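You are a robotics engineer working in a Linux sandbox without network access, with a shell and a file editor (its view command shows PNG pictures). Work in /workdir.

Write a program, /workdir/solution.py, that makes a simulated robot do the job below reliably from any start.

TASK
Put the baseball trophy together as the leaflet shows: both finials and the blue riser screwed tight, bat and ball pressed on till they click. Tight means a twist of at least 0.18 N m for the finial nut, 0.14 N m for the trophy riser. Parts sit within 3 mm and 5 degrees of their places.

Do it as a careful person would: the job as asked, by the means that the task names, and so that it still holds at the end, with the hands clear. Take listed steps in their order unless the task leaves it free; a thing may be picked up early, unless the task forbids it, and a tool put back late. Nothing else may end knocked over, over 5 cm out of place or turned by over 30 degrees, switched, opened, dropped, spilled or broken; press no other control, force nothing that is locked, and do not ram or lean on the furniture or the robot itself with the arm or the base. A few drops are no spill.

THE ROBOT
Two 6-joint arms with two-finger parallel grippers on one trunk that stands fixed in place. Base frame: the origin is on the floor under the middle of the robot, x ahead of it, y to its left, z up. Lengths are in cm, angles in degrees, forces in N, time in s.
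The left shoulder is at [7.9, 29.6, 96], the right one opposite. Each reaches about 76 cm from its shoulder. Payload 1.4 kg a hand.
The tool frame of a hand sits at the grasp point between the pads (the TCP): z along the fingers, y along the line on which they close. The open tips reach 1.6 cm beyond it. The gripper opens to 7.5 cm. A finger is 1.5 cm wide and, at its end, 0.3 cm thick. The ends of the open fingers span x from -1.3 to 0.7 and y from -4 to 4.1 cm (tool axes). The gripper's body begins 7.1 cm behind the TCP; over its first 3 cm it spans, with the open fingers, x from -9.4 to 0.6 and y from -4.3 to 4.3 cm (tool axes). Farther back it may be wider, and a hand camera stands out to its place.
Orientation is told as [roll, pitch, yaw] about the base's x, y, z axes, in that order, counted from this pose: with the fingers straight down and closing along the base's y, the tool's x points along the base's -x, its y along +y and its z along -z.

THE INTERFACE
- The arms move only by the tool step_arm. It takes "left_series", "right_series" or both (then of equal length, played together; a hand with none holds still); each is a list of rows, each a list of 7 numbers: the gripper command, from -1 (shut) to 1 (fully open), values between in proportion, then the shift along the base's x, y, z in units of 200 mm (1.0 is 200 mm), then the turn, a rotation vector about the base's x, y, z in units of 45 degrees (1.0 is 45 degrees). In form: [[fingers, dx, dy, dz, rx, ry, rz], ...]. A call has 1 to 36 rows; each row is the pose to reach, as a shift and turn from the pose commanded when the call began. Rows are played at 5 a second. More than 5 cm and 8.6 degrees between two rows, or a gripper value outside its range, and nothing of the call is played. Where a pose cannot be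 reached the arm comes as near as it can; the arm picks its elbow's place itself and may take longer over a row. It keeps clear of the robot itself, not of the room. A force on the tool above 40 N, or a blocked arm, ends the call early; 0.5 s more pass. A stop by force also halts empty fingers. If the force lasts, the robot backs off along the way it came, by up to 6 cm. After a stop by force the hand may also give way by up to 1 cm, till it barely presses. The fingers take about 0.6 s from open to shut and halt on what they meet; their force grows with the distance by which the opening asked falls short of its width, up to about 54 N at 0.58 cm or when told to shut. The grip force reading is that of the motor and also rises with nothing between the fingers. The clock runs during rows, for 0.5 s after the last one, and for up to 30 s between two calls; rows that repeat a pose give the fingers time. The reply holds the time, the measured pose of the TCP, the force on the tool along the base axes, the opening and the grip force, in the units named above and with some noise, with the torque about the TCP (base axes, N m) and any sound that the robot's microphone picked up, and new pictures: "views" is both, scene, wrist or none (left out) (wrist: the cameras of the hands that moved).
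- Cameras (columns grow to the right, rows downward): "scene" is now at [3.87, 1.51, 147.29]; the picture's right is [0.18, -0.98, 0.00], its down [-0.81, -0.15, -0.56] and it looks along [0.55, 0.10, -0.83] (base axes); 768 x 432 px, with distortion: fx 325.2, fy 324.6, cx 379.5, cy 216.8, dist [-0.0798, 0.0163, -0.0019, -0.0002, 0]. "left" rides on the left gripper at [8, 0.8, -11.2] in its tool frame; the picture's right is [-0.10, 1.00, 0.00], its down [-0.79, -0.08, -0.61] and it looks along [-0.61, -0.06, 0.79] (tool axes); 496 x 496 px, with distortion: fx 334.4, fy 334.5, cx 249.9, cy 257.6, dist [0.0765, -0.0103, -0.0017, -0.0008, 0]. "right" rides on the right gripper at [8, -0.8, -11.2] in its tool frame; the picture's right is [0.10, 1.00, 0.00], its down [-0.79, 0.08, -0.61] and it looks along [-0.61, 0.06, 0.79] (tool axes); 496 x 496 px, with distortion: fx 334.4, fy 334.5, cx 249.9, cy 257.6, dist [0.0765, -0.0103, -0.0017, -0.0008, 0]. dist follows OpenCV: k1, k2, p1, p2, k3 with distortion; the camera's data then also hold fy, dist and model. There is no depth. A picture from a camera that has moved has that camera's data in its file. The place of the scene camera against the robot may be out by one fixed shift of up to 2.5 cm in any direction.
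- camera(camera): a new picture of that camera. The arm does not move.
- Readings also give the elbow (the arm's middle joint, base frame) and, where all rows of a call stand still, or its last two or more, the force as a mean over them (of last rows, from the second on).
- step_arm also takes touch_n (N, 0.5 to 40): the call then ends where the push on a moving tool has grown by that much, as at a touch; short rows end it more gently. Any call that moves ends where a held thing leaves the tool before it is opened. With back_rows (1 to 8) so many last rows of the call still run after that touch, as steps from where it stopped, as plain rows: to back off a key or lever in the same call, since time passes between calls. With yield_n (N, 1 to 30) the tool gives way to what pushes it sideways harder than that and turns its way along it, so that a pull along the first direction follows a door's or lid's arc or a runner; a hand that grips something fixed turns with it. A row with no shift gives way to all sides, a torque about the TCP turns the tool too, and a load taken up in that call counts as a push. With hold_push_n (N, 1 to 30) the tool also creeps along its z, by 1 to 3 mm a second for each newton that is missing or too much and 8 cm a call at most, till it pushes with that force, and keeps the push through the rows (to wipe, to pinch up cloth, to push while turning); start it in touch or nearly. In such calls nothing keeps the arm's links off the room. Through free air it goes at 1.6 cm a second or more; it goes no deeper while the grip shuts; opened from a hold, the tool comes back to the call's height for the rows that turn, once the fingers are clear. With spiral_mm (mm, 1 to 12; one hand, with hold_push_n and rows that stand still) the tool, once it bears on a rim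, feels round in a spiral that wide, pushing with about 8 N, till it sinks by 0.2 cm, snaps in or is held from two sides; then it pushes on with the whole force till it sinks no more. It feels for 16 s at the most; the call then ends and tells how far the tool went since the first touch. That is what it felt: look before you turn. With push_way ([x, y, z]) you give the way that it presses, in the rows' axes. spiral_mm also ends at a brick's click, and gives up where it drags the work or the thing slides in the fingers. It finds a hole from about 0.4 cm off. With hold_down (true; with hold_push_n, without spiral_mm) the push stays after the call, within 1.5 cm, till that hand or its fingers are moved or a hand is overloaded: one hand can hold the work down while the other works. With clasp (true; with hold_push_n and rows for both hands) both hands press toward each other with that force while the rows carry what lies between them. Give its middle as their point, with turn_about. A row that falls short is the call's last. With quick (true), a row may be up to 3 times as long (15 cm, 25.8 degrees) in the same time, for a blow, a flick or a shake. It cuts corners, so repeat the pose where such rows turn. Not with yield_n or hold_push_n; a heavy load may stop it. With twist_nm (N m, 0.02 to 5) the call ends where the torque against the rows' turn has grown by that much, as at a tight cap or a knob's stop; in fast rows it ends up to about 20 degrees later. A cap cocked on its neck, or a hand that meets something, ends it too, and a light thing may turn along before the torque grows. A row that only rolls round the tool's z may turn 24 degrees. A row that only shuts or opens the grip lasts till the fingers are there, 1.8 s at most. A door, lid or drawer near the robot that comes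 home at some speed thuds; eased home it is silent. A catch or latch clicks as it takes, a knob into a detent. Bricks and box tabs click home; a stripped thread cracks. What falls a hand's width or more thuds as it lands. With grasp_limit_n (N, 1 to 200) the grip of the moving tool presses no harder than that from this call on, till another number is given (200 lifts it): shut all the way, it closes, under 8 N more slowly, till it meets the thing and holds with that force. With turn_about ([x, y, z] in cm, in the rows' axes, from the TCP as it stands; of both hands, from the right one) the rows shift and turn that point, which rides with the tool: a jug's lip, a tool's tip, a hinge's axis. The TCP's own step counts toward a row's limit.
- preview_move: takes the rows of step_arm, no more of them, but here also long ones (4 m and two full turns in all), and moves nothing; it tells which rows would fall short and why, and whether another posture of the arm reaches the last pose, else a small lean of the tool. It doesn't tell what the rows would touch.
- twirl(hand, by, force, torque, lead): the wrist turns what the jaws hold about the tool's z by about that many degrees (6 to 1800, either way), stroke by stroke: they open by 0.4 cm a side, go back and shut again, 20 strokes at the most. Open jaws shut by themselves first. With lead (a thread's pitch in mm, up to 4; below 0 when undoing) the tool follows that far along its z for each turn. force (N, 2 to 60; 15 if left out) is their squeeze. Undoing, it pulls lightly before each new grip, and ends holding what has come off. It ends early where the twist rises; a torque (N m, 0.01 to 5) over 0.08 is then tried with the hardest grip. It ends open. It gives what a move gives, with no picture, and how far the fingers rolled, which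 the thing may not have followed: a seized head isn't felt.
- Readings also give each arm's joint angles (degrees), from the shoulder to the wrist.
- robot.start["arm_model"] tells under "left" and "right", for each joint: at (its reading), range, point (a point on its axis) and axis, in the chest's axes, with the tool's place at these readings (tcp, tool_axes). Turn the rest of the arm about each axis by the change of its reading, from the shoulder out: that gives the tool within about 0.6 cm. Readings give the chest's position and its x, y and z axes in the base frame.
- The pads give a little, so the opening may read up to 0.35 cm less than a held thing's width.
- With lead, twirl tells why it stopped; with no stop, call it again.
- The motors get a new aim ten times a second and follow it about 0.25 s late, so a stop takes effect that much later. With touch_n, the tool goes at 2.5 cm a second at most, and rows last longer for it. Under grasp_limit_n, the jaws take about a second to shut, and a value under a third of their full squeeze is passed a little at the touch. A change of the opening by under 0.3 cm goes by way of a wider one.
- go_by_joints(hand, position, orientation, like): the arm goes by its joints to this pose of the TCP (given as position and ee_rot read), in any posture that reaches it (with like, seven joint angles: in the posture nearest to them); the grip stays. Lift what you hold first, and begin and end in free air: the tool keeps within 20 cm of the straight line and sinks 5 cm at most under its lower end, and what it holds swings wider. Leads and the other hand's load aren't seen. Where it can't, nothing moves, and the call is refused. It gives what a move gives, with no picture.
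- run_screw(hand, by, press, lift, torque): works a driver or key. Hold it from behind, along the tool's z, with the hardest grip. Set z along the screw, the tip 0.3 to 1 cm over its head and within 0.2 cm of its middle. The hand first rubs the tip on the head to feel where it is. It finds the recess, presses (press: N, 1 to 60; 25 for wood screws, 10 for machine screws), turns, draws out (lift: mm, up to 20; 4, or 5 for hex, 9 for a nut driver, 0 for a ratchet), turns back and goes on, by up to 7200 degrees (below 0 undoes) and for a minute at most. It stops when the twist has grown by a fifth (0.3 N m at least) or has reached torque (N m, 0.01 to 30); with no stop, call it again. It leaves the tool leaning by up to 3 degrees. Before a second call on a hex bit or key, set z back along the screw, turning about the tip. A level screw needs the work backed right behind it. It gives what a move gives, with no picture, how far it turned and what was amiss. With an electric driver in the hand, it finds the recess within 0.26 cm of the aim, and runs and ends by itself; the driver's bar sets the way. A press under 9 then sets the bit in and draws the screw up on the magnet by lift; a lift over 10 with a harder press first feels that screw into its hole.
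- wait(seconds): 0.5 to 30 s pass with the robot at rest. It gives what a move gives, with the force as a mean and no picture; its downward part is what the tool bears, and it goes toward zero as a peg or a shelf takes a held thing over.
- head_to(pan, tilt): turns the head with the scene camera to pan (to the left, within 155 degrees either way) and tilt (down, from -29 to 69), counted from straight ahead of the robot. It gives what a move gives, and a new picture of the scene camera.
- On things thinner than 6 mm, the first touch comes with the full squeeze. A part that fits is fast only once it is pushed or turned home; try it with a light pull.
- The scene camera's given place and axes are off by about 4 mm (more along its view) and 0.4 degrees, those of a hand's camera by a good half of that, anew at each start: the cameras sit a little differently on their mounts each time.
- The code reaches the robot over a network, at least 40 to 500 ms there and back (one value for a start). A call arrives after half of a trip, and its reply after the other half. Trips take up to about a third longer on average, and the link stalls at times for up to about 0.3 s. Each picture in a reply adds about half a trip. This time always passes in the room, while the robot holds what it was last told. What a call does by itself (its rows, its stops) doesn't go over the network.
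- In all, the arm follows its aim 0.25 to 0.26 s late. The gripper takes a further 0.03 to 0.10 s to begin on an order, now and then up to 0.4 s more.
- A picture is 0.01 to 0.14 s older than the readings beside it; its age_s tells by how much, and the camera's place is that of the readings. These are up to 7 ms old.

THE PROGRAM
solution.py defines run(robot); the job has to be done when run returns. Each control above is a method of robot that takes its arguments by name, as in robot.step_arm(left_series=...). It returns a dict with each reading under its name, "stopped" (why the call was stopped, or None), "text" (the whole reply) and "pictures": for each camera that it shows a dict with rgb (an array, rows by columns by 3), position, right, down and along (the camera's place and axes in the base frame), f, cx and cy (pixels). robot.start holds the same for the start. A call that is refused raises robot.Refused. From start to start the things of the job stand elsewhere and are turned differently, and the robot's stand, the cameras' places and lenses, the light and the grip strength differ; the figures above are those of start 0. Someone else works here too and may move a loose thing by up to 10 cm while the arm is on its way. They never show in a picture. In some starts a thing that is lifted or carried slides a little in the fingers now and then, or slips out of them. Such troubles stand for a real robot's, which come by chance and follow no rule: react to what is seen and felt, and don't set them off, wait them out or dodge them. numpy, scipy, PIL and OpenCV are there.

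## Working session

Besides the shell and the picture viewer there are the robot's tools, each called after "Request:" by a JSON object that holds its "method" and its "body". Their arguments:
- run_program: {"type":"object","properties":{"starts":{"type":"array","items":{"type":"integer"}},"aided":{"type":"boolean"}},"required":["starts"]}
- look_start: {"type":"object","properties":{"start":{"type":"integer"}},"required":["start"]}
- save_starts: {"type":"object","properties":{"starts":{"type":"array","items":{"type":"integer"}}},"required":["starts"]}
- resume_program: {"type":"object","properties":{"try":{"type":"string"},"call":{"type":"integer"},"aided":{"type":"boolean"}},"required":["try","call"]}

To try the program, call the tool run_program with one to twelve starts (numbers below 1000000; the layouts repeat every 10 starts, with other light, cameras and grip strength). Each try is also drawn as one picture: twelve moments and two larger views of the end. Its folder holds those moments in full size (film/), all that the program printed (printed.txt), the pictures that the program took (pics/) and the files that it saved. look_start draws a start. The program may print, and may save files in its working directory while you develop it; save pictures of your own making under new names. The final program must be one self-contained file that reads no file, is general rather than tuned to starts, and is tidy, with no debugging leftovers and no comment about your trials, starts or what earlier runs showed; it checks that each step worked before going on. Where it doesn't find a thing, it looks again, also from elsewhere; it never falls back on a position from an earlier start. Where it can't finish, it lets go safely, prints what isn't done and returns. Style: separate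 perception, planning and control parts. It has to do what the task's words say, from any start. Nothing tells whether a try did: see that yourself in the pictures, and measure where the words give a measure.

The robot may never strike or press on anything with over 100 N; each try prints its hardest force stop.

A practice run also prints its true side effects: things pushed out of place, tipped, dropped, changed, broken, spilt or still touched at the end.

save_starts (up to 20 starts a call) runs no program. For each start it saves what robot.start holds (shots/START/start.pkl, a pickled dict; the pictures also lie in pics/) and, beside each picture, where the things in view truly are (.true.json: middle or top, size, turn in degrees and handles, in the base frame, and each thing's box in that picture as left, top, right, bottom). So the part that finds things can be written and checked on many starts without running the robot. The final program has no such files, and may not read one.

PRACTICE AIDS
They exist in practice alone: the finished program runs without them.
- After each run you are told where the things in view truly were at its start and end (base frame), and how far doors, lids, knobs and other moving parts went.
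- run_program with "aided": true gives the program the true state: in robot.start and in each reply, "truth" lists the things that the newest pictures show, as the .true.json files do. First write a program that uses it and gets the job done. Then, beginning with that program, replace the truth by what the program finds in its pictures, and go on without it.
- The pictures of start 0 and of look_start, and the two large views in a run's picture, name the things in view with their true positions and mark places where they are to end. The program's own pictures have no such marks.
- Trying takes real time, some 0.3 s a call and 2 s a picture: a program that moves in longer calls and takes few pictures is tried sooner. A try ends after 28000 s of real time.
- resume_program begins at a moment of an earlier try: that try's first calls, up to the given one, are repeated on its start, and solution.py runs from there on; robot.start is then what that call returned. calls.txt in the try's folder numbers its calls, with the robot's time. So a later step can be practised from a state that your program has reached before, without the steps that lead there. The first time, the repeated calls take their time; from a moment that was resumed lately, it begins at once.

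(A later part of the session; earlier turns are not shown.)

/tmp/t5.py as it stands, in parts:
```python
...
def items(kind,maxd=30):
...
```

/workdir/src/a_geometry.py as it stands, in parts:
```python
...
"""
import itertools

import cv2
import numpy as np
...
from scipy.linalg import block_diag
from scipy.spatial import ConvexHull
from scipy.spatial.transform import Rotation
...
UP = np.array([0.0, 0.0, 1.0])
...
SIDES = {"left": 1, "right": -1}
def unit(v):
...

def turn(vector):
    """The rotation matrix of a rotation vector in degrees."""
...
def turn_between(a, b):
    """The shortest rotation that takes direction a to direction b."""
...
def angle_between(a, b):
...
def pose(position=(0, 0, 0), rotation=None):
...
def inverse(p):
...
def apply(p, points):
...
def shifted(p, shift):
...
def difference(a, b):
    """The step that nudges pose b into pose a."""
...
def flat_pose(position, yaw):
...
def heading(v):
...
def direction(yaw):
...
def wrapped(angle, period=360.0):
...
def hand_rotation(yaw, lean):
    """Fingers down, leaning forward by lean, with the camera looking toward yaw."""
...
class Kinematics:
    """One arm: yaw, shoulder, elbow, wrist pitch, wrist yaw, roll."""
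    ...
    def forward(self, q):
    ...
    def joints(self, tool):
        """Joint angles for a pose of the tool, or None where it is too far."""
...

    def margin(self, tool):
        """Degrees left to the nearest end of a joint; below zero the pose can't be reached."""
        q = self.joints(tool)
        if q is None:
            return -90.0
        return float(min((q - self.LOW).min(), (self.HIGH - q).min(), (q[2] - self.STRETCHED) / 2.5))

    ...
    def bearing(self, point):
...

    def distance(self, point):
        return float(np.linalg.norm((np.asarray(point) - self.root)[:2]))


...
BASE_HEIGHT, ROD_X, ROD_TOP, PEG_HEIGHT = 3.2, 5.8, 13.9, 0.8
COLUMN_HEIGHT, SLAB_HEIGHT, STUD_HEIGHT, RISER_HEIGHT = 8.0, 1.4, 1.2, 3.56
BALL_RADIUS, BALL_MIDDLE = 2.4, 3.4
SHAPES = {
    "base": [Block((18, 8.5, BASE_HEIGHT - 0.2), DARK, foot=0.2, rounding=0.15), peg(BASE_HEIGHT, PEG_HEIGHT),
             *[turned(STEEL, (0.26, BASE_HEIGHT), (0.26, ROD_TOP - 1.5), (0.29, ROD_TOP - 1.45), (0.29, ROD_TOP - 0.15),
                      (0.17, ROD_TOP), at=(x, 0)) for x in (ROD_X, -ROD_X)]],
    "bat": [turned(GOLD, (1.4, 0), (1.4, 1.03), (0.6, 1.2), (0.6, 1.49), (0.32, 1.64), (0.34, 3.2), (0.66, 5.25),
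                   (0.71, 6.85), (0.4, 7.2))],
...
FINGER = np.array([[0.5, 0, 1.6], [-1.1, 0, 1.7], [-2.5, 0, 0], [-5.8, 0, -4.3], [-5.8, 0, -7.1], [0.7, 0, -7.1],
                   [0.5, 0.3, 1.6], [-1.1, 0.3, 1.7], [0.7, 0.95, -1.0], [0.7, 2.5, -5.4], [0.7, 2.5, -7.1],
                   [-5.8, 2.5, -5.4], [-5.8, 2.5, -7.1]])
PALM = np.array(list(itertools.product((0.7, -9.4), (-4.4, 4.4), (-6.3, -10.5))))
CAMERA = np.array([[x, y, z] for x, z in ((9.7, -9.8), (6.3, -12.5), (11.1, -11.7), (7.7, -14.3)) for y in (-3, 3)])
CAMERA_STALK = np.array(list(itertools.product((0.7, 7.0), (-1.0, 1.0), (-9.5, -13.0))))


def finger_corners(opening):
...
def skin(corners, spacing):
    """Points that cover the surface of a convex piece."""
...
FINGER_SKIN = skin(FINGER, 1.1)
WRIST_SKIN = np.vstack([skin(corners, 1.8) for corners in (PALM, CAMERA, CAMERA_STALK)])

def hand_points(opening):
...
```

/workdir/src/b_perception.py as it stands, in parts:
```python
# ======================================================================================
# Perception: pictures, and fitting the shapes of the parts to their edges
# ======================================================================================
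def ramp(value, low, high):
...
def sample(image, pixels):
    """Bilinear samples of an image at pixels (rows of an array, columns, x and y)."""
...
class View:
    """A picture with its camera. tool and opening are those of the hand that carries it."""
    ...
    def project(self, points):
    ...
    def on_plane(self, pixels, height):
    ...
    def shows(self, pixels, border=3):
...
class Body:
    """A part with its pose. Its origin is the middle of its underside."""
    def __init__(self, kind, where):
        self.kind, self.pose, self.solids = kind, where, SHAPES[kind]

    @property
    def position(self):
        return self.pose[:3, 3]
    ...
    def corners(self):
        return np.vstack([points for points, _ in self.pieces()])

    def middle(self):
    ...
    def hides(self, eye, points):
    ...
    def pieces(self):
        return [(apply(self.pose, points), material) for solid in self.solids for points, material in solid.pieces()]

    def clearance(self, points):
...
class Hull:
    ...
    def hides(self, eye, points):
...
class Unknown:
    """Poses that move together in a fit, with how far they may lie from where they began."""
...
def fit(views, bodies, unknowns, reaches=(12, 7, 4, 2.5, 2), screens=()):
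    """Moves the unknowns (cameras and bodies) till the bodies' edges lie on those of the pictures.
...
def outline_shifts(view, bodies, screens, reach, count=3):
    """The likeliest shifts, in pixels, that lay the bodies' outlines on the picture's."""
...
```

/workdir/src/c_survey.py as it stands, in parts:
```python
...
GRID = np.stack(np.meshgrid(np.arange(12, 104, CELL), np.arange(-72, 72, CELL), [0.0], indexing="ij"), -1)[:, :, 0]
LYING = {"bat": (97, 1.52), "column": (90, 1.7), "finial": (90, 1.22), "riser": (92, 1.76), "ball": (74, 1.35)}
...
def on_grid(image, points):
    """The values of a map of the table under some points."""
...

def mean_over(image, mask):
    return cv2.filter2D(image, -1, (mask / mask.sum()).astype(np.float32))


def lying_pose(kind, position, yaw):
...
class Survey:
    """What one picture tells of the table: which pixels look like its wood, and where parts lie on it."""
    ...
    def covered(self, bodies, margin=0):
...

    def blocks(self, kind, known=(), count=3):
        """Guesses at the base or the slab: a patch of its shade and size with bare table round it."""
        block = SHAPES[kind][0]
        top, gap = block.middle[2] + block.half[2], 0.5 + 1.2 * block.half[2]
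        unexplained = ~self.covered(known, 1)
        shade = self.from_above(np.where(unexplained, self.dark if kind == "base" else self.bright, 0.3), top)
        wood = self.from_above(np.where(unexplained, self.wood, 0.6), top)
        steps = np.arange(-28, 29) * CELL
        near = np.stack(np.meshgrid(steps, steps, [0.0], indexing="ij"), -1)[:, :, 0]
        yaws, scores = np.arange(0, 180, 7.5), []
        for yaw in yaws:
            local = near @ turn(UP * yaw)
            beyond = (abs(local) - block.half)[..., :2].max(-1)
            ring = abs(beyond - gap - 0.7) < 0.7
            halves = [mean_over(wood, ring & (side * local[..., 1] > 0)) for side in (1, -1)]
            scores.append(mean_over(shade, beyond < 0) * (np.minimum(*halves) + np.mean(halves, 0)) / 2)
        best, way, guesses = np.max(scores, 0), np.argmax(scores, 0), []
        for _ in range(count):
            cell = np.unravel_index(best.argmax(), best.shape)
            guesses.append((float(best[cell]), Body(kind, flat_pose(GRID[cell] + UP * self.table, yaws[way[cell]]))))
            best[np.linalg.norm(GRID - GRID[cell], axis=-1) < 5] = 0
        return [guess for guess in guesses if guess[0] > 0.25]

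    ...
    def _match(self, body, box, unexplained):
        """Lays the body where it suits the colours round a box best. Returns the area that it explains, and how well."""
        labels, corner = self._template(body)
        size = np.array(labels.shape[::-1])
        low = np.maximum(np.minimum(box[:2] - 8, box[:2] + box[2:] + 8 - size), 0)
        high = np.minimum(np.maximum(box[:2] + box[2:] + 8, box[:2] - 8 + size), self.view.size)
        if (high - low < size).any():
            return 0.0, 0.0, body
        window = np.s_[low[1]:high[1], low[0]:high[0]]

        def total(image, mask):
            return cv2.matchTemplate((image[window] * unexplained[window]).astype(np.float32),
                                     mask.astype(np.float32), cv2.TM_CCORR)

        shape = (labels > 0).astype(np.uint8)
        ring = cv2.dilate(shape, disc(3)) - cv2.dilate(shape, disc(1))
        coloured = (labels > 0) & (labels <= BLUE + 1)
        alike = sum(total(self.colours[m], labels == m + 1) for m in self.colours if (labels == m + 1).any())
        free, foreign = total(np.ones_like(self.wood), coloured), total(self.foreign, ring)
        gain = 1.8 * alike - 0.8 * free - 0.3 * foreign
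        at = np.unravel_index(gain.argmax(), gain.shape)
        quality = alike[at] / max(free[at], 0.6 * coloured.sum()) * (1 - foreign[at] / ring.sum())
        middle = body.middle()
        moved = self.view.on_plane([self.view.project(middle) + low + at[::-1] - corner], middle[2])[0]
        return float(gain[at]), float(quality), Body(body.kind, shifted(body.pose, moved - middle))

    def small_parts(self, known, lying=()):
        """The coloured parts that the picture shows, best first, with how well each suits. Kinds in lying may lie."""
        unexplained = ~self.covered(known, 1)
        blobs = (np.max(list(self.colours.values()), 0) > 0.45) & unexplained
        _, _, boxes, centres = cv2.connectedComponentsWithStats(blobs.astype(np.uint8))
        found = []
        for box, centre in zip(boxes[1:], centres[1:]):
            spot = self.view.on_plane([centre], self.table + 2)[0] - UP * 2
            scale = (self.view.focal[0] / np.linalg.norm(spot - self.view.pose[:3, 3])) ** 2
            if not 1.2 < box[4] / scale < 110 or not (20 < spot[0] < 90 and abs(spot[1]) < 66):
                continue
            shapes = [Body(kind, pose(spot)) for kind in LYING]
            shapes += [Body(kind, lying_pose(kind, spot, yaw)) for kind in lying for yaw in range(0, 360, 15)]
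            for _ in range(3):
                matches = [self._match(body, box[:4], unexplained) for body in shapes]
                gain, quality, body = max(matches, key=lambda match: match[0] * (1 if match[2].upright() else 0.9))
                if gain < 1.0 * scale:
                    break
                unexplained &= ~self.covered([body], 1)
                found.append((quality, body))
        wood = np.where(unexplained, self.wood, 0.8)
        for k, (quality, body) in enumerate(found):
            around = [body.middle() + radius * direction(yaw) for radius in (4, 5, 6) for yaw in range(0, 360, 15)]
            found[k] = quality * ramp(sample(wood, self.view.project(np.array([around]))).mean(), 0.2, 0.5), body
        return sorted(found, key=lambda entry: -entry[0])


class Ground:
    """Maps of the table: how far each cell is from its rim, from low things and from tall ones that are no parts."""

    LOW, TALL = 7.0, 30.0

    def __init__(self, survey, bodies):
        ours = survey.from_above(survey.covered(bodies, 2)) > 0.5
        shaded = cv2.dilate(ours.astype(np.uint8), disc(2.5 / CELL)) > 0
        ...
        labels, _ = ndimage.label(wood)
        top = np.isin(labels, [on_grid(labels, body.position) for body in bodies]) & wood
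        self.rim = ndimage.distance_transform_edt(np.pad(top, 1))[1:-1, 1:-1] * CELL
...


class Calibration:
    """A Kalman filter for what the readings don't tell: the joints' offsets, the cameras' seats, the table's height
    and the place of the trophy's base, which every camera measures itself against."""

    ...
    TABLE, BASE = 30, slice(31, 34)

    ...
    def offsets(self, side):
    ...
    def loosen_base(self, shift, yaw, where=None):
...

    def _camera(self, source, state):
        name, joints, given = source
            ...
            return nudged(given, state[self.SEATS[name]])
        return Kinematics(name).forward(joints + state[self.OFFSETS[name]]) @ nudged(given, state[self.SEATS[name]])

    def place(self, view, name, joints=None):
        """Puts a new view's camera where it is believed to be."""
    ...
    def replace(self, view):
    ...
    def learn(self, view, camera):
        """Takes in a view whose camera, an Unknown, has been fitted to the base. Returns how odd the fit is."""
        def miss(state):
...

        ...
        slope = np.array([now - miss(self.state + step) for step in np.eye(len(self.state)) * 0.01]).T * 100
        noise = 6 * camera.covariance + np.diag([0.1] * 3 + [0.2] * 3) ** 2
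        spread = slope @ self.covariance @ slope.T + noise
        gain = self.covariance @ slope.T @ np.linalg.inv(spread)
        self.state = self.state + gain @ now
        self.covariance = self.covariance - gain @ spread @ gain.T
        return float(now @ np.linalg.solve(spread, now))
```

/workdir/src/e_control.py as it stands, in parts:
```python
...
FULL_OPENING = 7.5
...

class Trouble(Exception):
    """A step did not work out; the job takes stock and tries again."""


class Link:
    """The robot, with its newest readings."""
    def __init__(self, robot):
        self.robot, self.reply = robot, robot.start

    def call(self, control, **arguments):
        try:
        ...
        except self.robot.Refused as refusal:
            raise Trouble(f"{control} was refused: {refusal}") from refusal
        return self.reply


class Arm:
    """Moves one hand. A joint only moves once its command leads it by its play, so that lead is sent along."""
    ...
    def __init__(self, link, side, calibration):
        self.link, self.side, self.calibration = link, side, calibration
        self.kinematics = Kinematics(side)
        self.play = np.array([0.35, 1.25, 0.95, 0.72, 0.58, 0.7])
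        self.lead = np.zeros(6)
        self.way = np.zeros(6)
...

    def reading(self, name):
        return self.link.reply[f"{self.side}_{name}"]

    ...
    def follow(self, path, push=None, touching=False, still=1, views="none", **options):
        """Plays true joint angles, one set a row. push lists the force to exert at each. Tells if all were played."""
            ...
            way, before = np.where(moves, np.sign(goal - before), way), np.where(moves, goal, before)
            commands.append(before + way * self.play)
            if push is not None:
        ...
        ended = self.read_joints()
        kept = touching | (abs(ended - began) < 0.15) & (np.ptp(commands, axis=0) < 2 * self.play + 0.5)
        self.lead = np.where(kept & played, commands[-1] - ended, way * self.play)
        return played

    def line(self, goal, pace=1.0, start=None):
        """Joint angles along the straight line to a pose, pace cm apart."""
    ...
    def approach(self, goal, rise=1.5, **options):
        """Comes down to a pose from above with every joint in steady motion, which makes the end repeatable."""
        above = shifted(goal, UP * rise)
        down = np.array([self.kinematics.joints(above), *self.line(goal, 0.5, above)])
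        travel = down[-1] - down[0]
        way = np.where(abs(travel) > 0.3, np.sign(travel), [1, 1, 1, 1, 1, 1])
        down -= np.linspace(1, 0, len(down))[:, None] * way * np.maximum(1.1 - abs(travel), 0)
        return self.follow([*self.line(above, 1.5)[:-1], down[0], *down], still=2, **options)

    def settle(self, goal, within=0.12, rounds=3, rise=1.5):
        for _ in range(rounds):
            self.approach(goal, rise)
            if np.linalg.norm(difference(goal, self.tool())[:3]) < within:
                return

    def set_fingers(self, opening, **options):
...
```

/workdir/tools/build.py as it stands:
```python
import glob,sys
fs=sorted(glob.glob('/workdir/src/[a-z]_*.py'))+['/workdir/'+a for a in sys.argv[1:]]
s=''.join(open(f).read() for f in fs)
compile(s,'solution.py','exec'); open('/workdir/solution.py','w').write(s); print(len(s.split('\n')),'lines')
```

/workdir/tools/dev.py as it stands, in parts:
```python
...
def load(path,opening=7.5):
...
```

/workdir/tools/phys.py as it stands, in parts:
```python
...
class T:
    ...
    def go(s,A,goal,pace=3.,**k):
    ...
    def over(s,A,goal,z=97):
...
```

View /workdir/view/a.png

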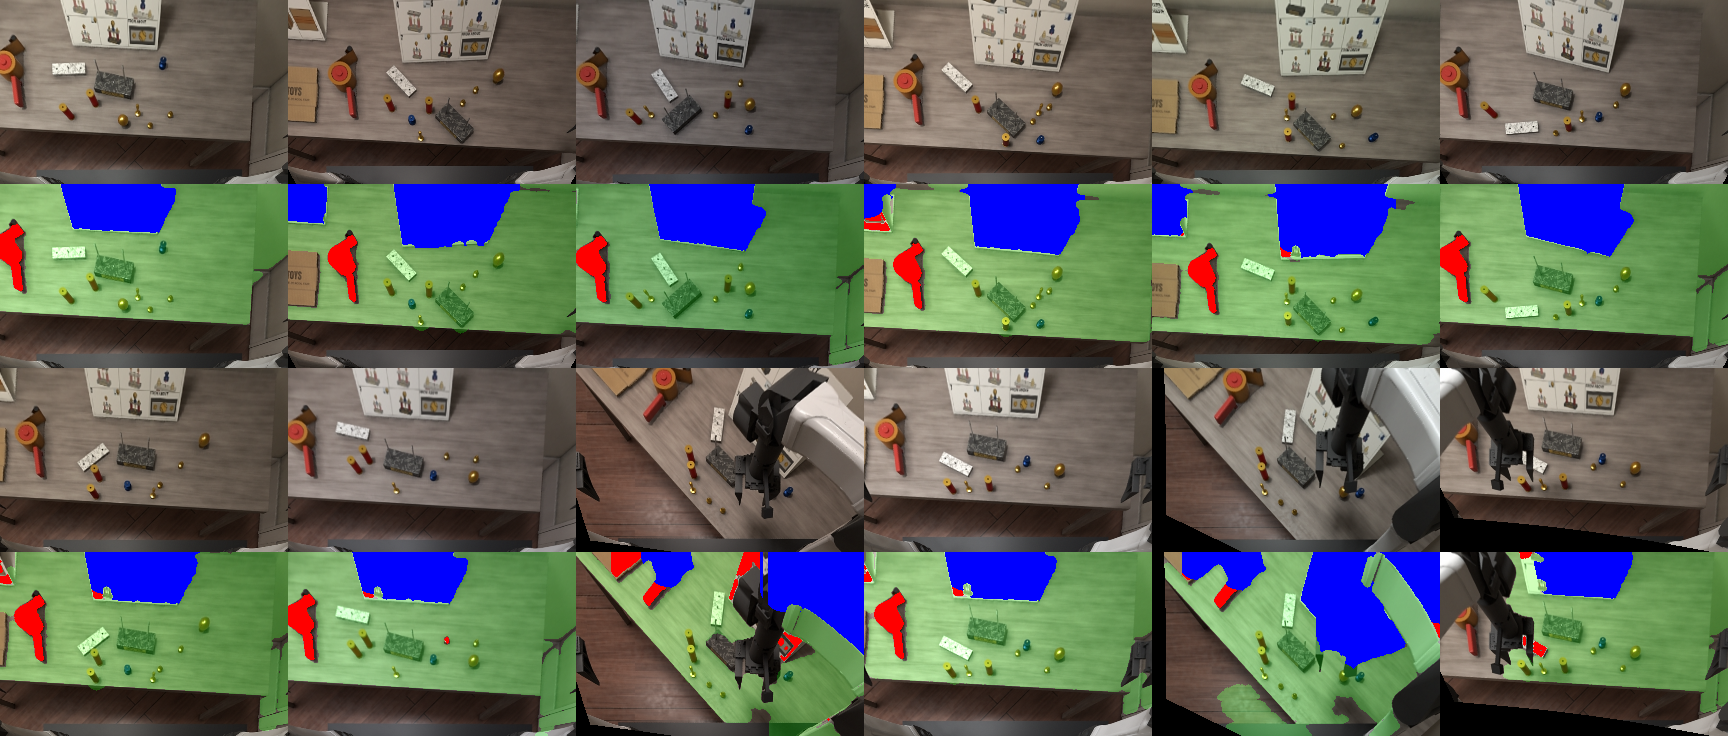

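```bash
cd /workdir; python3 - <<'E'
p='src/c_survey.py'; s=open(p).read()
s=s.replace('''        wood = np.where(unexplained, self.wood, 0.8)
        for k, (quality, body) in enumerate(found):
            around = [body.middle() + radius * direction(yaw) for radius in (4, 5, 6) for yaw in range(0, 360, 15)]
            found[k] = quality * ramp(sample(wood, self.view.project(np.array([around]))).mean(), 0.2, 0.5), body
''','')
s=s.replace("gain = 1.8 * alike - 0.8 * free - 0.3 * foreign","gain = 1.7 * alike - 0.7 * free - 0.2 * foreign")
s=s.replace("if gain < 1.0 * scale:","if gain < 0.6 * scale:")
s=s.replace("def blocks(self, kind, known=(), count=3):","def blocks(self, kind, known=(), count=4):")
s=s.replace("best, way, guesses = np.max(scores, 0), np.argmax(scores, 0), []","best, way, guesses = np.max(scores, 0) * within_reach(GRID), np.argmax(scores, 0), []")
s=s.replace("or not (20 < spot[0] < 90 and abs(spot[1]) < 66):","or not within_reach(spot):")
s=s.replace('''def mean_over(''','''def within_reach(points):
    distance = np.min([np.linalg.norm((points - arm.root)[..., :2], axis=-1) for arm in KINEMATICS.values()], 0)
    return (distance < 82) & (points[..., 0] > 20) & (abs(points[..., 1]) < 66)


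def mean_over(''')
s=s.replace("top = np.isin(labels, [on_grid(labels, body.position) for body in bodies]) & wood","top = (labels == on_grid(labels, bodies[0].position)) & wood")
s=s.replace('"""Maps of the table: how far each cell is from its rim, from low things and from tall ones that are no parts."""','"""Maps of the table that the first of the bodies stands on: how far each cell is from its rim, and from low\n    and tall things that are none of the bodies."""')
s=s.replace('''    def _camera(self, source, state):''','''    def loosen_arm(self, side):
        """The offsets drift a little with posture and load."""
        self.covariance[self.OFFSETS[side], self.OFFSETS[side]] += np.diag([0.04, 0.08, 0.08, 0.12, 0.12, 0.12]) ** 2

    def _camera(self, source, state):''')
s=s.replace("return Kinematics(name).forward(","return KINEMATICS[name].forward(")
s=s.replace('''

class Calibration:''','''

class Calibration:''')
s+='''

def mean_support(support):
    return sum(share * count for share, count in support.values()) / max(1, sum(count for _, count in support.values()))


class Trouble(Exception):
    """A step did not work out; the job takes stock and tries again."""


class World:
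    """What is believed of the table: the trophy as far as it is built, the loose parts and all else."""

    def __init__(self, calibration):
        self.calibration = calibration
        self.base = None
        self.mounted = []
        self.loose = []
        self.phantoms = []
        self.ground = None
        self.eye = None

    def table(self):
        return self.calibration.table()

    def trophy(self, where=None):
        """The base with what is mounted on it, at its believed place or at another."""
        self.base.pose = self.calibration.base() if where is None else where
        for body, seat in self.mounted:
            body.pose = self.base.pose @ seat
        return [self.base, *[body for body, _ in self.mounted]]

    def room(self, points, without=(), most=4.0):
        """How far each point is from anything that stands on the table."""
        flat = points.reshape(-1, 3)
        room = np.full(len(flat), most)
        if self.ground is None:
            return room.reshape(points.shape[:-1])
        for apart, height in ((self.ground.low, Ground.LOW), (self.ground.tall, Ground.TALL)):
            room = np.minimum(room, np.hypot(on_grid(apart, flat), np.maximum(flat[:, 2] - self.table() - height, 0)))
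        for body in [*self.trophy(), *self.loose]:
            if body not in without:
                corners = body.corners()
                near = ((flat > corners.min(0) - most) & (flat < corners.max(0) + most)).all(1)
                if near.any():
                    room[near] = np.minimum(room[near], body.clearance(flat[near]))
        return room.reshape(points.shape[:-1])

    # ---- the head's camera, or any other that overlooks the table

    def _best_on_table(self, view, guesses, bodies_at, screens=()):
        """Fits bodies that stand together on the table from several guesses at their pose, till one holds."""
        best = (0.0, None)
        for guess in guesses:
            bodies = bodies_at(guess)
            unknown = Unknown(bodies, [1.5, 1.5, 0.01, 0.01, 0.01, 8])
            support = mean_support(fit([view], bodies, [unknown], (6, 4, 2.5, 2), screens))
            if support > best[0]:
                best = (support, bodies[0].pose.copy())
            if support > 0.72:
                break
        return best[1] if best[0] > 0.55 else None

    def _trophy_guesses(self, survey):
        if self.base is not None:
            believed = self.calibration.base()
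            yield believed
            for shift in outline_shifts(survey.view, self.trophy(), self.trophy(), 50):
                middle = believed[:3, 3] + UP * 5
                yield shifted(believed, survey.view.on_plane([survey.view.project(middle) + shift], middle[2])[0] - middle)
        self.base = self.base or Body("base", pose())
        for _, guess in survey.blocks("base"):
            yield guess.pose

    def _find_trophy(self, survey):
        view, first = survey.view, self.ground is None
        found = self._best_on_table(view, self._trophy_guesses(survey), self.trophy)
        if found is None:
            if first:
                self.base = None
                raise Trouble("the trophy's base is not in sight")
            return
        believed = self.calibration.base()
        turned_by = wrapped(heading(found[:, 0]) - heading(believed[:, 0]), 180)
        if first or np.linalg.norm((found - believed)[:2, 3]) > 1.2 or abs(turned_by) > 5:
            self.calibration.loosen_base(3, 10, flat_pose(found[:3, 3], heading(believed[:, 0]) + turned_by))
            camera = Unknown([view], [2, 2, 2, 1, 1, 1])
            fit([view], self.trophy(), [camera], (3, 2, 2))
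            self.calibration.learn(view, camera)
            self.calibration.replace(view)

    def _find_slab(self, survey):
        slab, trophy = Body("slab", pose()), self.trophy()

        def guesses():
            yield from (flat_pose([*body.position[:2], survey.table], heading(body.pose[:, 0]))
                        for body in self.loose if body.kind == "slab")
            yield from (guess.pose for _, guess in survey.blocks("slab", trophy))

        def slab_at(where):
            slab.pose = where
            return [slab]

        found = self._best_on_table(survey.view, guesses(), slab_at, trophy)
        return [] if found is None or self._is_phantom(*slab_at(found)) else [slab]

    def _is_phantom(self, body):
        return sum(kind == body.kind and np.linalg.norm((body.position - spot)[:2]) < 2 for kind, spot in self.phantoms) > 1

    def _find_small_parts(self, survey, known, wanted):
        ground = Ground(survey, known)
        parts = []
        for lying in (False, True):
            missing = [kind for kind in LYING if sum(part.kind == kind for part in parts) < wanted.count(kind)]
            if missing:
                for quality, part in survey.small_parts(known + parts, missing if lying else ()):
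                    needed = sum(other.kind == part.kind for other in parts) < wanted.count(part.kind)
                    if needed and quality > 0.42 and on_grid(ground.tall, part.middle()) > 0 and not self._is_phantom(part):
                        parts.append(part)
        return parts

    def take_in(self, view, wanted):
        """Finds the trophy and the wanted kinds of loose parts. Parts that the view can't show stay where they were."""
        survey = Survey(view, self.table())
        if view.mount is None:
            self._find_trophy(survey)
            survey.table = self.table()
        trophy = self.trophy()
        parts = self._find_slab(survey) if "slab" in wanted else []
        parts += self._find_small_parts(survey, trophy + parts, wanted)
        hidden = survey.covered(trophy + parts, 2) | (view.hand > 0)
        for part in self.loose:
            alike = [other for other in parts if other.kind == part.kind]
            pixels = view.project(part.corners())
            out_of_sight = np.mean(~view.shows(pixels) | (sample(hidden.astype(np.uint8), pixels[None])[0] > 0)) > 0.15
            if (len(alike) < wanted.count(part.kind) and (out_of_sight or view.mount is not None)
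                    and all(np.linalg.norm(other.position - part.position) > 3 for other in alike)):
                parts.append(part)
        self.loose = parts
        if view.mount is None:
            self.ground, self.eye = Ground(survey, trophy + parts), view.pose[:3, 3]

    # ---- a hand's camera, close up

    def measure_grip(self, view, part, grip):
        """The pose of a held part in the tool's frame, as the hand's camera sees it."""
        tool, best = view.tool(), (0.0, grip)
        across, along = tool[:3, 1], (tool @ grip)[:3, 2]
        axes = np.array([np.cross(across, along), across, along]).T
        for slid, tipped in ((0, 0), (0.7, 0), (0, 12), (0, -12), (-0.7, 0), (1.4, 0), (0, 25), (0, -25)):
            about = tool[:3, 3] + tool[:3, 2]
            part.pose = pose(about - along * slid, turn(across * tipped)) @ pose(-about) @ tool @ grip
            unknown = Unknown([part], [0.35, 0.15, 0.35, 2, 5, 4 if part.kind == "slab" else 0.01], axes, about)
            support = fit([view], [part], [unknown])[view, part][0]
            if support > best[0]:
                best = (support, inverse(tool) @ part.pose)
            if support > 0.55:
                break
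        if best[0] < 0.35:
            raise Trouble(f"the {part.kind} is not in the hand as it should be")
        return best[1]

    def sight(self, view, part=None, grip=None, reach=40):
        """Fits a hand's camera to the trophy and learns from it. Returns the tool's pose in the base's own frame."""
        trophy, believed = self.trophy(), view.pose.copy()
        carried = [] if part is None else [part]
        middle = view.project(self.base.position + UP * 5)

        def put(camera_pose):
            view.pose = camera_pose
            if part is not None:
                part.pose = view.tool() @ grip

        def shifts():
            yield np.zeros(2)
            put(believed)
            yield from outline_shifts(view, trophy, trophy + carried, reach, 4)

        best = (0.0, None, None)
        for shift in shifts():
            put(believed)
            camera = Unknown([view, *carried], [2, 2, 2, 5, 5, 5], origin=view.tool()[:3, 3])
            rays = view.rays([middle, middle + shift])
            put(pose(believed[:3, 3], turn_between(rays[1], rays[0]) @ believed[:3, :3]))
            camera.frame = view.pose @ inverse(believed) @ camera.frame
            support = mean_support(fit([view], trophy, [camera], screens=carried + self.loose))
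            if support > best[0]:
                best = (support, view.pose.copy(), camera)
            if support > 0.66:
                break
        if best[0] < 0.48:
            put(believed)
            raise Trouble("the trophy is not where it was")
        put(best[1])
        seen = inverse(self.base.pose) @ view.tool()
        self.calibration.loosen_arm(view.source[0])
        self.calibration.loosen_base(0.03, 0.1)
        self.calibration.learn(view, best[2])
        return seen

    def locate(self, view, part, reach=45):
        """Moves a loose part to where a hand's camera sees it."""
        others = [body for body in [*self.trophy(), *self.loose] if body is not part]
        believed, middle = part.pose.copy(), part.middle()
        turns = part.kind == "slab" or not part.upright()
        best = (0.0, believed)
        for shift in outline_shifts(view, [part], [part, *others], reach, 4):
            part.pose = shifted(believed, view.on_plane([view.project(middle) + shift], middle[2])[0] - middle)
            unknown = Unknown([part], [1, 1, 0.35, 0.01, 0.01, 8 if turns else 0.01], origin=part.middle())
            support = fit([view], [part], [unknown], screens=others)[view, part][0]
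            if support > best[0]:
                best = (support, part.pose.copy())
            if support > 0.62:
                break
        if best[0] < 0.42:
            part.pose = believed
            self.phantoms.append((part.kind, part.position))
            self.loose.remove(part)
            raise Trouble(f"the {part.kind} is not where it was seen")
        part.pose = best[1]

    def gap_under(self, view, part):
        """How high a mounted part stands over its seat, by a view that sight has placed. None if it isn't there."""
        trophy = self.trophy(self.base.pose)
        seat = part.pose.copy()
        others, best = [body for body in trophy if body is not part], (0.0, None)
        for gap in (0.0, 0.7):
            part.pose = shifted(seat, UP * gap)
            unknown = Unknown([part], [0.12, 0.12, 0.6, 1, 1, 0.01])
            support = fit([view], [part], [unknown], (7, 4, 2.5, 2), others)[view, part][0]
            best = max(best, (support, float(part.position[2] - seat[2, 3])), key=lambda entry: entry[0])
        part.pose = seat
        return best[1] if best[0] > 0.35 else None
'''
s=s.replace('''        noise = 6 * camera.covariance + np.diag([0.1] * 3 + [0.2] * 3) ** 2
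        spread = slope @ self.covariance @ slope.T + noise
        gain = self.covariance @ slope.T @ np.linalg.inv(spread)
        self.state = self.state + gain @ now
        self.covariance = self.covariance - gain @ spread @ gain.T
        return float(now @ np.linalg.solve(spread, now))
''','''        noise = 6 * camera.covariance + np.diag([0.1] * 3 + [0.2] * 3) ** 2
        spread = slope @ self.covariance @ slope.T + noise
        if now @ np.linalg.solve(spread, now) > 25:
            self.loosen_base(1.0, 4.0)
            spread = slope @ self.covariance @ slope.T + noise
        gain = self.covariance @ slope.T @ np.linalg.inv(spread)
        self.state = self.state + gain @ now
        self.covariance = self.covariance - gain @ spread @ gain.T
''')
s=s.replace('''has been fitted to the base. Returns how odd the fit is."""''','''has been fitted to the base. An odd fit means that it has moved."""''')
open(p,'w').write(s)

p='src/a_geometry.py'; s=open(p).read()
s=s.replace('''    def margin(self, tool):
        """Degrees left to the nearest end of a joint; below zero the pose can't be reached."""
        q = self.joints(tool)
        if q is None:
            return -90.0
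''','''    def margin(self, tool, offsets=0.0):
        """Degrees left to the nearest end of a joint; below zero the pose can't be reached."""
        q = self.joints(tool)
        if q is None:
            return -90.0
        q = q - offsets
''')
s=s.replace('''    def distance(self, point):
        return float(np.linalg.norm((np.asarray(point) - self.root)[:2]))
''','''    def distance(self, points):
        return np.linalg.norm((np.asarray(points) - self.root)[..., :2], axis=-1)


KINEMATICS = {side: Kinematics(side) for side in SIDES}
''')
s=s.replace('''(-9.5, -13.0))))
''','''(-9.5, -13.0))))
WRIST = np.array(list(itertools.product((-0.3, -8.5), (-4.0, 4.0), (-10.5, -26.0))))
''')
s=s.replace("np.vstack([skin(corners, 1.8) for corners in (PALM, CAMERA, CAMERA_STALK)])","np.vstack([skin(PALM, 1.8), skin(CAMERA, 1.8), skin(CAMERA_STALK, 1.8), skin(WRIST, 3.0)])")
s=s.replace("import itertools\n","import itertools\nfrom collections import namedtuple\n")
open(p,'w').write(s)

p='src/b_perception.py'; s=open(p).read()
s=s.replace('''        self.kind, self.pose, self.solids = kind, where, SHAPES[kind]
''','''        self.kind, self.pose, self.solids = kind, where, SHAPES[kind]
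        self._pieces = [piece for solid in self.solids for piece in solid.pieces()]
        self._corners = np.unique(np.vstack([points for points, _ in self._pieces]), axis=0)
''')
s=s.replace("        return np.vstack([points for points, _ in self.pieces()])\n","        return apply(self.pose, self._corners)\n")
s=s.replace("[(apply(self.pose, points), material) for solid in self.solids for points, material in solid.pieces()]","[(apply(self.pose, points), material) for points, material in self._pieces]")
open(p,'w').write(s)
E
cat > src/d_planning.py <<'E'


# ======================================================================================
# Planning: where to build, how to take hold of a part, where to set it down, which way to go
# ======================================================================================

# tips: how high over the part's foot the fingertips go; width and force: of the grip; spread: the opening before it.
Grip = namedtuple("Grip", "tips width force spread")
GRIPS = {"bat": Grip(4.6, 1.25, 50, 4.4), "column": Grip(4.0, 3.1, 40, 6.2), "finial": Grip(0.3, 2.45, 40, 5.4),
         "riser": Grip(0.3, 3.4, 40, 6.3), "ball": Grip(2.2, 4.65, 54, 7.5),
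         "slab": Grip(SLAB_HEIGHT, 0.45, 54, 3.4), "base": Grip(BASE_HEIGHT, 0.45, 54, 2.6)}
SLAB_END_GRIP = Grip(0.15, 5.1, 40, 7.5)
LYING_GRIP_AT = {"bat": 5.6, "column": 5.2, "finial": 0.9, "riser": 0.9, "ball": BALL_MIDDLE}
PAD = np.array([-0.15, 0.0, 1.0])

# seat: the part's foot in the base's frame; pin: how far its peg or rod stands out; twist: what makes it tight, in N m.
Step = namedtuple("Step", "kind seat pin twist")
SLAB_FOOT = BASE_HEIGHT + COLUMN_HEIGHT
SLAB_TOP = SLAB_FOOT + SLAB_HEIGHT
LEAFLET = [Step("bat", (0, 0, BASE_HEIGHT), PEG_HEIGHT, None),
           *[Step("column", (x, 0, BASE_HEIGHT), ROD_TOP - BASE_HEIGHT, None) for x in (ROD_X, -ROD_X)],
           Step("slab", (0, 0, SLAB_FOOT), ROD_TOP - SLAB_FOOT, None),
           *[Step("finial", (x, 0, SLAB_TOP), ROD_TOP - SLAB_TOP, 0.18) for x in (ROD_X, -ROD_X)],
           Step("riser", (0, 0, SLAB_TOP), STUD_HEIGHT, 0.14),
           Step("ball", (0, 0, SLAB_TOP + RISER_HEIGHT), PEG_HEIGHT, None)]

# relative: the tool's pose in the part's frame; rise: how far over it the hand waits and looks.
Hold = namedtuple("Hold", "side part relative grip rise lean ease")
Slide = namedtuple("Slide", "hold shift blockers swept")


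def pinch_pose(point, lowest, yaw, lean):
    """The tool with its pads round an upright line through point, and its lowest corner at a given height."""
    rotation = hand_rotation(yaw, lean)
    position = point - rotation @ PAD
    position[2] = lowest - (FINGER[:4] @ rotation.T)[:, 2].min()
    return pose(position, rotation)


def hover_pose(tool, rise):
    """Over a grasp, and drawn back the more the hand leans."""
    return shifted(tool, rise * (UP - 0.6 * tool[:3, 2] * [1, 1, 0]))


def footprint(body, spacing=1.5):
    """Points that cover the table under a block."""
    half = body.solids[0].half
    axes = [np.linspace(-h, h, 2 + int(2 * h / spacing)) for h in half[:2]]
    return apply(body.pose, np.array(list(itertools.product(*axes, [0.5]))))


class Planner:
    SCREW_RADIUS = (27.0, 41.0)
    DIRECT_RADIUS, DIRECT_LEAN = 55.0, 33
    LEANS = (0, 8, 16, 24, 32, 39, 45, 49)

    def __init__(self, world):
        self.world = world

    def margin(self, side, tool):
        return KINEMATICS[side].margin(tool, self.world.calibration.offsets(side))

    def ease(self, side, tools, opening, without=(), carried=None):
        """How well a hand can take all of these poses; None if it can't."""
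        margin = self.margin(side, tools[0])
        if margin >= 3:
            margin = min(margin, *[self.margin(side, tool) for tool in tools[-1:] + tools[1:-1]])
        if margin < 3 or apply(tools[0], WRIST_SKIN)[:, 2].min() < self.world.table() + 0.45:
            return None
        points = hand_points(opening) if carried is None else np.vstack([hand_points(opening), carried])
        room = self.world.room(np.array([apply(tool, points) for tool in tools]), without, 2.0).min()
        if room < 0.4:
            return None
        return 2.5 * np.sqrt(room) + 0.15 * min(margin, 12) - 0.012 * abs(KINEMATICS[side].joints(tools[0])[5])

    # ---- taking hold

    def _pinches(self, side, part):
        """Poses of the tool that would hold the part, with their lean and how far they are from the usual way."""
        if not part.upright():
            point = apply(part.pose, UP * LYING_GRIP_AT[part.kind])
            lowest = max(self.world.table() + 0.2, point[2] - 1.2)
            for yaw, lean in itertools.product(heading(part.axis) + np.array([0, 180]), (-38, -32, 0, 16, 32, 45, 49)):
                yield pinch_pose(point, lowest, yaw, lean), lean, 0.0
            return
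        if part.kind in ("slab", "base"):
            turns = (0, 10, -10, 20, -20) if part.kind == "base" else (0, 15, -15, 30, -30, 45, -45, 60, -60, 90)
            yaws = [(heading(part.pose[:, 1]) + half + off, 0.015 * abs(off)) for half in (0, 180) for off in turns]
        else:
            yaws = [(KINEMATICS[side].bearing(part.position) + off, 0.0) for off in range(-90, 91, 15)]
        for (yaw, oddness), lean in itertools.product(yaws, self.LEANS):
            yield pinch_pose(part.position, part.position[2] + GRIPS[part.kind].tips, yaw, lean), lean, oddness

    def _end_pinches(self, slab):
        for end, off, lean in itertools.product((1, -1), (0, 7, -7, 14, -14), (*self.LEANS, 47, 51)):
            point = apply(slab.pose, [end * (slab.solids[0].half[0] - 0.9), 0, 0])
            yaw = heading(-end * slab.pose[:, 0]) + off
            yield pinch_pose(point, slab.position[2] + SLAB_END_GRIP.tips, yaw, lean), lean, 0.03 * abs(off)

    def holds(self, side, part, by_end=False, without=()):
        """The ways in which a hand can take hold of a part, the easiest first."""
        grip = SLAB_END_GRIP if by_end else GRIPS[part.kind]
        top = part.corners()[:, 2].max()
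        holds = []
        for spread in (grip.spread, min(grip.spread, grip.width + 1.9)):
            for tool, lean, oddness in self._end_pinches(part) if by_end else self._pinches(side, part):
                rise = 4.5 if part.kind == "base" else max(3.0, top + 2.6 - tool[2, 3])
                ignored = [*without] if part.kind == "base" else [*without, part]
                tools = [shifted(tool, UP * 1.3 * (part.kind == "base")), hover_pose(tool, rise)]
                ease = self.ease(side, tools, spread, ignored)
                if ease is not None:
                    holds.append(Hold(side, part, inverse(part.pose) @ tool, grip._replace(spread=spread), rise, lean,
                                      ease - oddness - 0.035 * abs(lean - 16)))
            if holds:
                break
        return sorted(holds, key=lambda hold: -hold.ease)

    # ---- setting down

    def best_pose(self, hold, grip, poses, heights):
        """Of the poses for a held part, the one that its hand reaches best at all these heights over it."""
        opening, best = min(hold.grip.width + 1.8, 7.5), (None, None)
        for where in poses:
            tools = [shifted(where, UP * height) @ inverse(grip) for height in heights]
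            ease = self.ease(hold.side, tools, opening, [hold.part])
            if ease is not None and (best[0] is None or ease > best[0]):
                best = (ease, where)
        return best

    def seat_pose(self, hold, grip, step):
        """How the held part is best turned on its seat: (ease, pose in the base's frame), or Nones."""
        base = self.world.trophy()[0].pose
        yaws = (0, 180) if step.kind == "slab" else range(0, 360, 15)
        low = 1.0 if step.kind in ("slab", "finial", "riser") else 0.0
        ease, where = self.best_pose(hold, grip, [base @ flat_pose(step.seat, yaw) for yaw in yaws], (low, step.pin + 3))
        return ease, None if where is None else inverse(base) @ where

    def direct_hold(self, side, parts, step):
        """The best hold on one of the parts with which the hand can mount it at once, or None."""
        best = (-np.inf, None)
        for part in parts:
            tried = set()
            for hold in self.holds(side, part) if part.upright() else ():
                key = hold.lean if part.kind != "slab" else tuple(hold.relative[:2, 1].round(1)) + (hold.lean,)
                if hold.lean <= self.DIRECT_LEAN and key not in tried and len(tried) < 12:
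                    tried.add(key)
                    ease, _ = self.seat_pose(hold, inverse(hold.relative), step)
                    if ease is not None and hold.ease + ease > best[0]:
                        best = (hold.ease + ease, hold)
        return best[1]

    def spots(self, part, worker, keep_off=None):
        """Free places on the table for a part, those that suit the working arm first."""
        ground, table = self.world.ground, self.world.table()
        size = 7.0 if part.kind == "slab" else 1.0 if part.upright() else 3.0
        cells = GRID[::4, ::4].reshape(-1, 3) + UP * table
        radius = KINEMATICS[worker].distance(cells)
        cells = cells[(on_grid(ground.rim, cells) > size + 3.5) & (radius > 30) & (radius < 62) & (cells[:, 0] > 28)
                      & (abs(cells[:, 1]) < 48)]
        room = self.world.room(cells + UP * 0.5, [part], size + 7.0) - size
        if keep_off is not None:
            room = np.minimum(room, cKDTree(keep_off[:, :2]).query(cells[:, :2])[0] - size)
        hidden = np.any([body.hides(self.world.eye, cells + UP * 0.5) for body in self.world.trophy()], axis=0)
        radius = KINEMATICS[worker].distance(cells)
        cost = (0.35 * np.maximum(radius - 46, 0) + 1.5 * np.maximum(radius - 53, 0) + 0.3 * np.maximum(36 - radius, 0)
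                + 0.06 * np.linalg.norm(cells - part.position, axis=1) + 0.9 * (7 - room) + 3 * hidden
                + 0.3 * np.maximum(9 - on_grid(ground.rim, cells), 0))
        order = np.argsort(cost)
        return [(cost[k], cells[k]) for k in order if room[k] > 3.5]

    def landing(self, hold, grip, spots, upright=True):
        """Where the hand can set its part down, standing or else lying with its foot away: (cost, pose), or Nones."""
        kinematics, tried = KINEMATICS[hold.side], 0
        lean = angle_between(grip[:3, 2], -UP) if upright else hold.lean
        for cost, spot in spots:
            if kinematics.distance(spot) > 47 + 0.42 * lean:
                continue
            if upright:
                poses = [flat_pose(spot, yaw) for yaw in range(0, 360, 20)]
            else:
                poses = [lying_pose(hold.part.kind, spot, kinematics.bearing(spot) + 180 + off) for off in (0, 25, -25, 50, -50)]
            ease, where = self.best_pose(hold, grip, poses, (0, 3))
            if ease is not None:
                return cost - ease, where
            tried += 1
            if tried == 10:
                break
        return None, None

    def relay(self, part, worker, keep_off=None, nearer=False):
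        """A hold and the places for setting the part down elsewhere, if possible upright: (hold, spots), or None."""
        spots = self.spots(part, worker, keep_off)
        if nearer and part.upright():
            spots = [(cost, spot) for cost, spot in spots if np.linalg.norm(spot - part.position) > 4]
        holds = [hold for side in SIDES for hold in self.holds(side, part)]
        for upright in (True,) if part.upright() else (True, False):
            best, tried = (np.inf, None), set()
            for hold in holds:
                key = (hold.side, hold.lean, part.upright() or hold.relative[2, 0] > 0)
                if key not in tried:
                    tried.add(key)
                    cost, _ = self.landing(hold, inverse(hold.relative), spots, upright)
                    if cost is not None and cost - hold.ease + (hold.side != worker) < best[0]:
                        best = (cost - hold.ease + (hold.side != worker), hold)
            if best[1] is not None:
                return best[1], spots
        return None

    # ---- sliding the base and the slab

    def can_screw(self, side, slack=1.3):
        rods = apply(self.world.calibration.base(), [[ROD_X, 0, 0], [-ROD_X, 0, 0]])
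        radius = KINEMATICS[side].distance(rods)
        return radius.min() > self.SCREW_RADIUS[0] - 2 * slack and radius.max() < self.SCREW_RADIUS[1] + slack

    def _in_the_way(self, body, shift):
        """The points that a sliding block sweeps and the loose parts near them; None if the table has no room."""
        ground, under = self.world.ground, footprint(body)
        steps = np.linspace(0, 1, 2 + int(np.linalg.norm(shift) / 1.5))
        swept = (under + steps[:, None, None] * shift).reshape(-1, 3)
        rim = min(1.5, on_grid(ground.rim, under).min())
        if on_grid(ground.rim, swept).min() < rim or on_grid(ground.low, under + shift).min() < 3:
            return None
        parts = [part for part in self.world.loose if part is not body]
        return swept, [part for part in parts if part.clearance(swept).min() < 1.6]

    def station(self):
        """The working arm and the place for the base, at which that arm can screw with its hand upright."""
        base, loose, best = self.world.trophy()[0], self.world.loose, (np.inf, None, None)
        rods = apply(base.pose, [[ROD_X, 0, 0], [-ROD_X, 0, 0]])
        shifts = (GRID[::3, ::3].reshape(-1, 3) - base.position) * [1, 1, 0]
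        for side, kinematics in KINEMATICS.items():
            far = [part for part in loose if kinematics.distance(part.position) > self.DIRECT_RADIUS]
            if self.can_screw(side):
                best = min(best, (len(far) - 0.5, side, base.position), key=lambda entry: entry[0])
            radius = kinematics.distance(rods + shifts[:, None])
            fitting = ((radius.min(1) > self.SCREW_RADIUS[0]) & (abs(radius.max(1) - self.SCREW_RADIUS[1] + 2) < 2)
                       & (abs(base.position[1] + shifts[:, 1]) < 42))
            for shift in shifts[fitting]:
                way = self._in_the_way(base, shift)
                if way is not None:
                    edge = on_grid(self.world.ground.rim, footprint(base) + shift).min()
                    cost = (1.5 + 0.08 * np.linalg.norm(shift) + len({*far, *way[1]}) + 0.3 * len(way[1])
                            + 0.4 * max(3.5 - edge, 0))
                    best = min(best, (cost, side, base.position + shift), key=lambda entry: entry[0])
        if best[1] is None:
            raise Trouble("there is no room for the base within reach")
        return best[1:]

    def slide(self, body, shifts, worker):
        """The best way to drag the base or the slab by one of the shifts, or by a good part of it. None if there is none."""
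        movable = [part for part in self.world.loose if part is not body]
        holds = [hold for side in SIDES for hold in self.holds(side, body, body.kind == "slab", movable)[:14]]
        best = (np.inf, None)
        for rank, whole in enumerate(shifts):
            way = self._in_the_way(body, whole)
            if way is None or body.kind == "slab" and self.world.trophy()[0].clearance(way[0]).min() < 2:
                continue
            for hold in holds:
                tool = body.pose @ hold.relative
                tools = [hover_pose(tool, hold.rise)]
                for share in np.linspace(0, 1, 7):
                    if self.ease(hold.side, [shifted(tool, whole * share), shifted(tool, whole * share + UP * 5)],
                                 hold.grip.spread, [body, *movable]) is None:
                        break
                    tools.append(shifted(tool, whole * share))
                share = (len(tools) - 2) / 6
                if share < 0.3:
                    continue
                hand = np.vstack([apply(tool, hand_points(hold.grip.spread)) for tool in tools])
                blockers = [part for part in movable if part in way[1] or part.clearance(hand).min() < 1.0]
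                cost = 3 * len(blockers) + 6 * (share < 1) + 3 * (1 - share) + (hold.side != worker) - hold.ease + 0.3 * rank
                if cost < best[0]:
                    low = hand[hand[:, 2] < self.world.table() + 9.5]
                    best = (cost, Slide(hold, whole * share, blockers, np.vstack([way[0], low])))
        return best[1]

    # ---- looking and travelling

    def viewpoint(self, side, target, turned):
        """A pose from which the hand's camera sees a point clear of the fingers, or None."""
        yaw = KINEMATICS[side].bearing(target) + turned
        for distance, lean in itertools.product((27, 32, 38), (12, 20, 28, 36, 44)):
            rotation = hand_rotation(yaw, lean)
            tool = pose(target - rotation @ (distance * unit([-0.45, 0, 1]) + CAMERA.mean(0)), rotation)
            if self.margin(side, tool) > 6 and self.world.room(apply(tool, hand_points(7.5))).min() > 3:
                return tool
        return None

    def _way_up(self, side, tool, height):
        """Poses that lead up to a height, drawn in where the arm's reach asks for it."""
        poses = [tool]
        inward = -direction(KINEMATICS[side].bearing(tool[:3, 3]))
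        for z in np.linspace(tool[2, 3], height, 2 + int((height - tool[2, 3]) / 2.2))[1:] if height > tool[2, 3] else ():
            tries = (shifted(poses[-1], UP * (z - poses[-1][2, 3]) + inward * back) for back in np.arange(0, 8, 0.5))
            higher = next((p for p in tries if self.margin(side, p) > 3), None)
            if higher is None:
                break
            poses.append(higher)
        return poses

    def route(self, side, start, goal, points, without=()):
        """Joint angles, one set a row, that lead up, across and down, no higher than the things on the table ask."""
        kinematics, table, best = KINEMATICS[side], self.world.table(), (-np.inf, None)
        if kinematics.joints(start) is None or kinematics.joints(goal) is None:
            raise Trouble(f"the {side} hand cannot reach there")
        low, high = sorted([start[2, 3], goal[2, 3]])
        for height in np.arange(high, max(high, table + 27) + 0.1, 2.5):
            up, down = (self._way_up(side, end, height) for end in (start, goal))
            a, b = kinematics.joints(up[-1]), kinematics.joints(down[-1])
            count = 2 + int(max(abs(b - a) / [5, 5, 6, 7, 7, 8]))
            across = [a + (b - a) * k / count for k in range(count + 1)]
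            checked = [kinematics.forward(q) for q in np.linspace(a, b, 2 * count)]
            checked += [p for way in (up, down) for p in way if np.linalg.norm((p - way[0])[:2, 3]) > 0.6]
            swept = np.array([apply(tool, points) for tool in checked])
            room = min(self.world.room(swept, without, 3.0).min(), swept[..., 2].min() - table + 1)
            if room > best[0] + 0.2:
                best = (room, [*map(kinematics.joints, up[1:]), *across, *map(kinematics.joints, down[::-1])])
            if room > 2.5:
                break
        if best[0] < 0.3:
            raise Trouble(f"the {side} hand has no free way")
        return best[1]
E
sed -i 's/from scipy.spatial import ConvexHull/from scipy.spatial import ConvexHull, cKDTree/' src/a_geometry.py
sed -i 's/        low, high = sorted(\[start\[2, 3\], goal\[2, 3\]\])/        high = max(start[2, 3], goal[2, 3])/' src/d_planning.py
python3 - <<'E'
p='/workdir/src/e_control.py'; s=open(p).read()
s=s.replace('''class Trouble(Exception):
    """A step did not work out; the job takes stock and tries again."""


''','')
s=s.replace('''        self.robot, self.reply = robot, robot.start
''','''        self.robot, self.reply, self.heard = robot, robot.start, ""
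''')
s=s.replace('''from refusal
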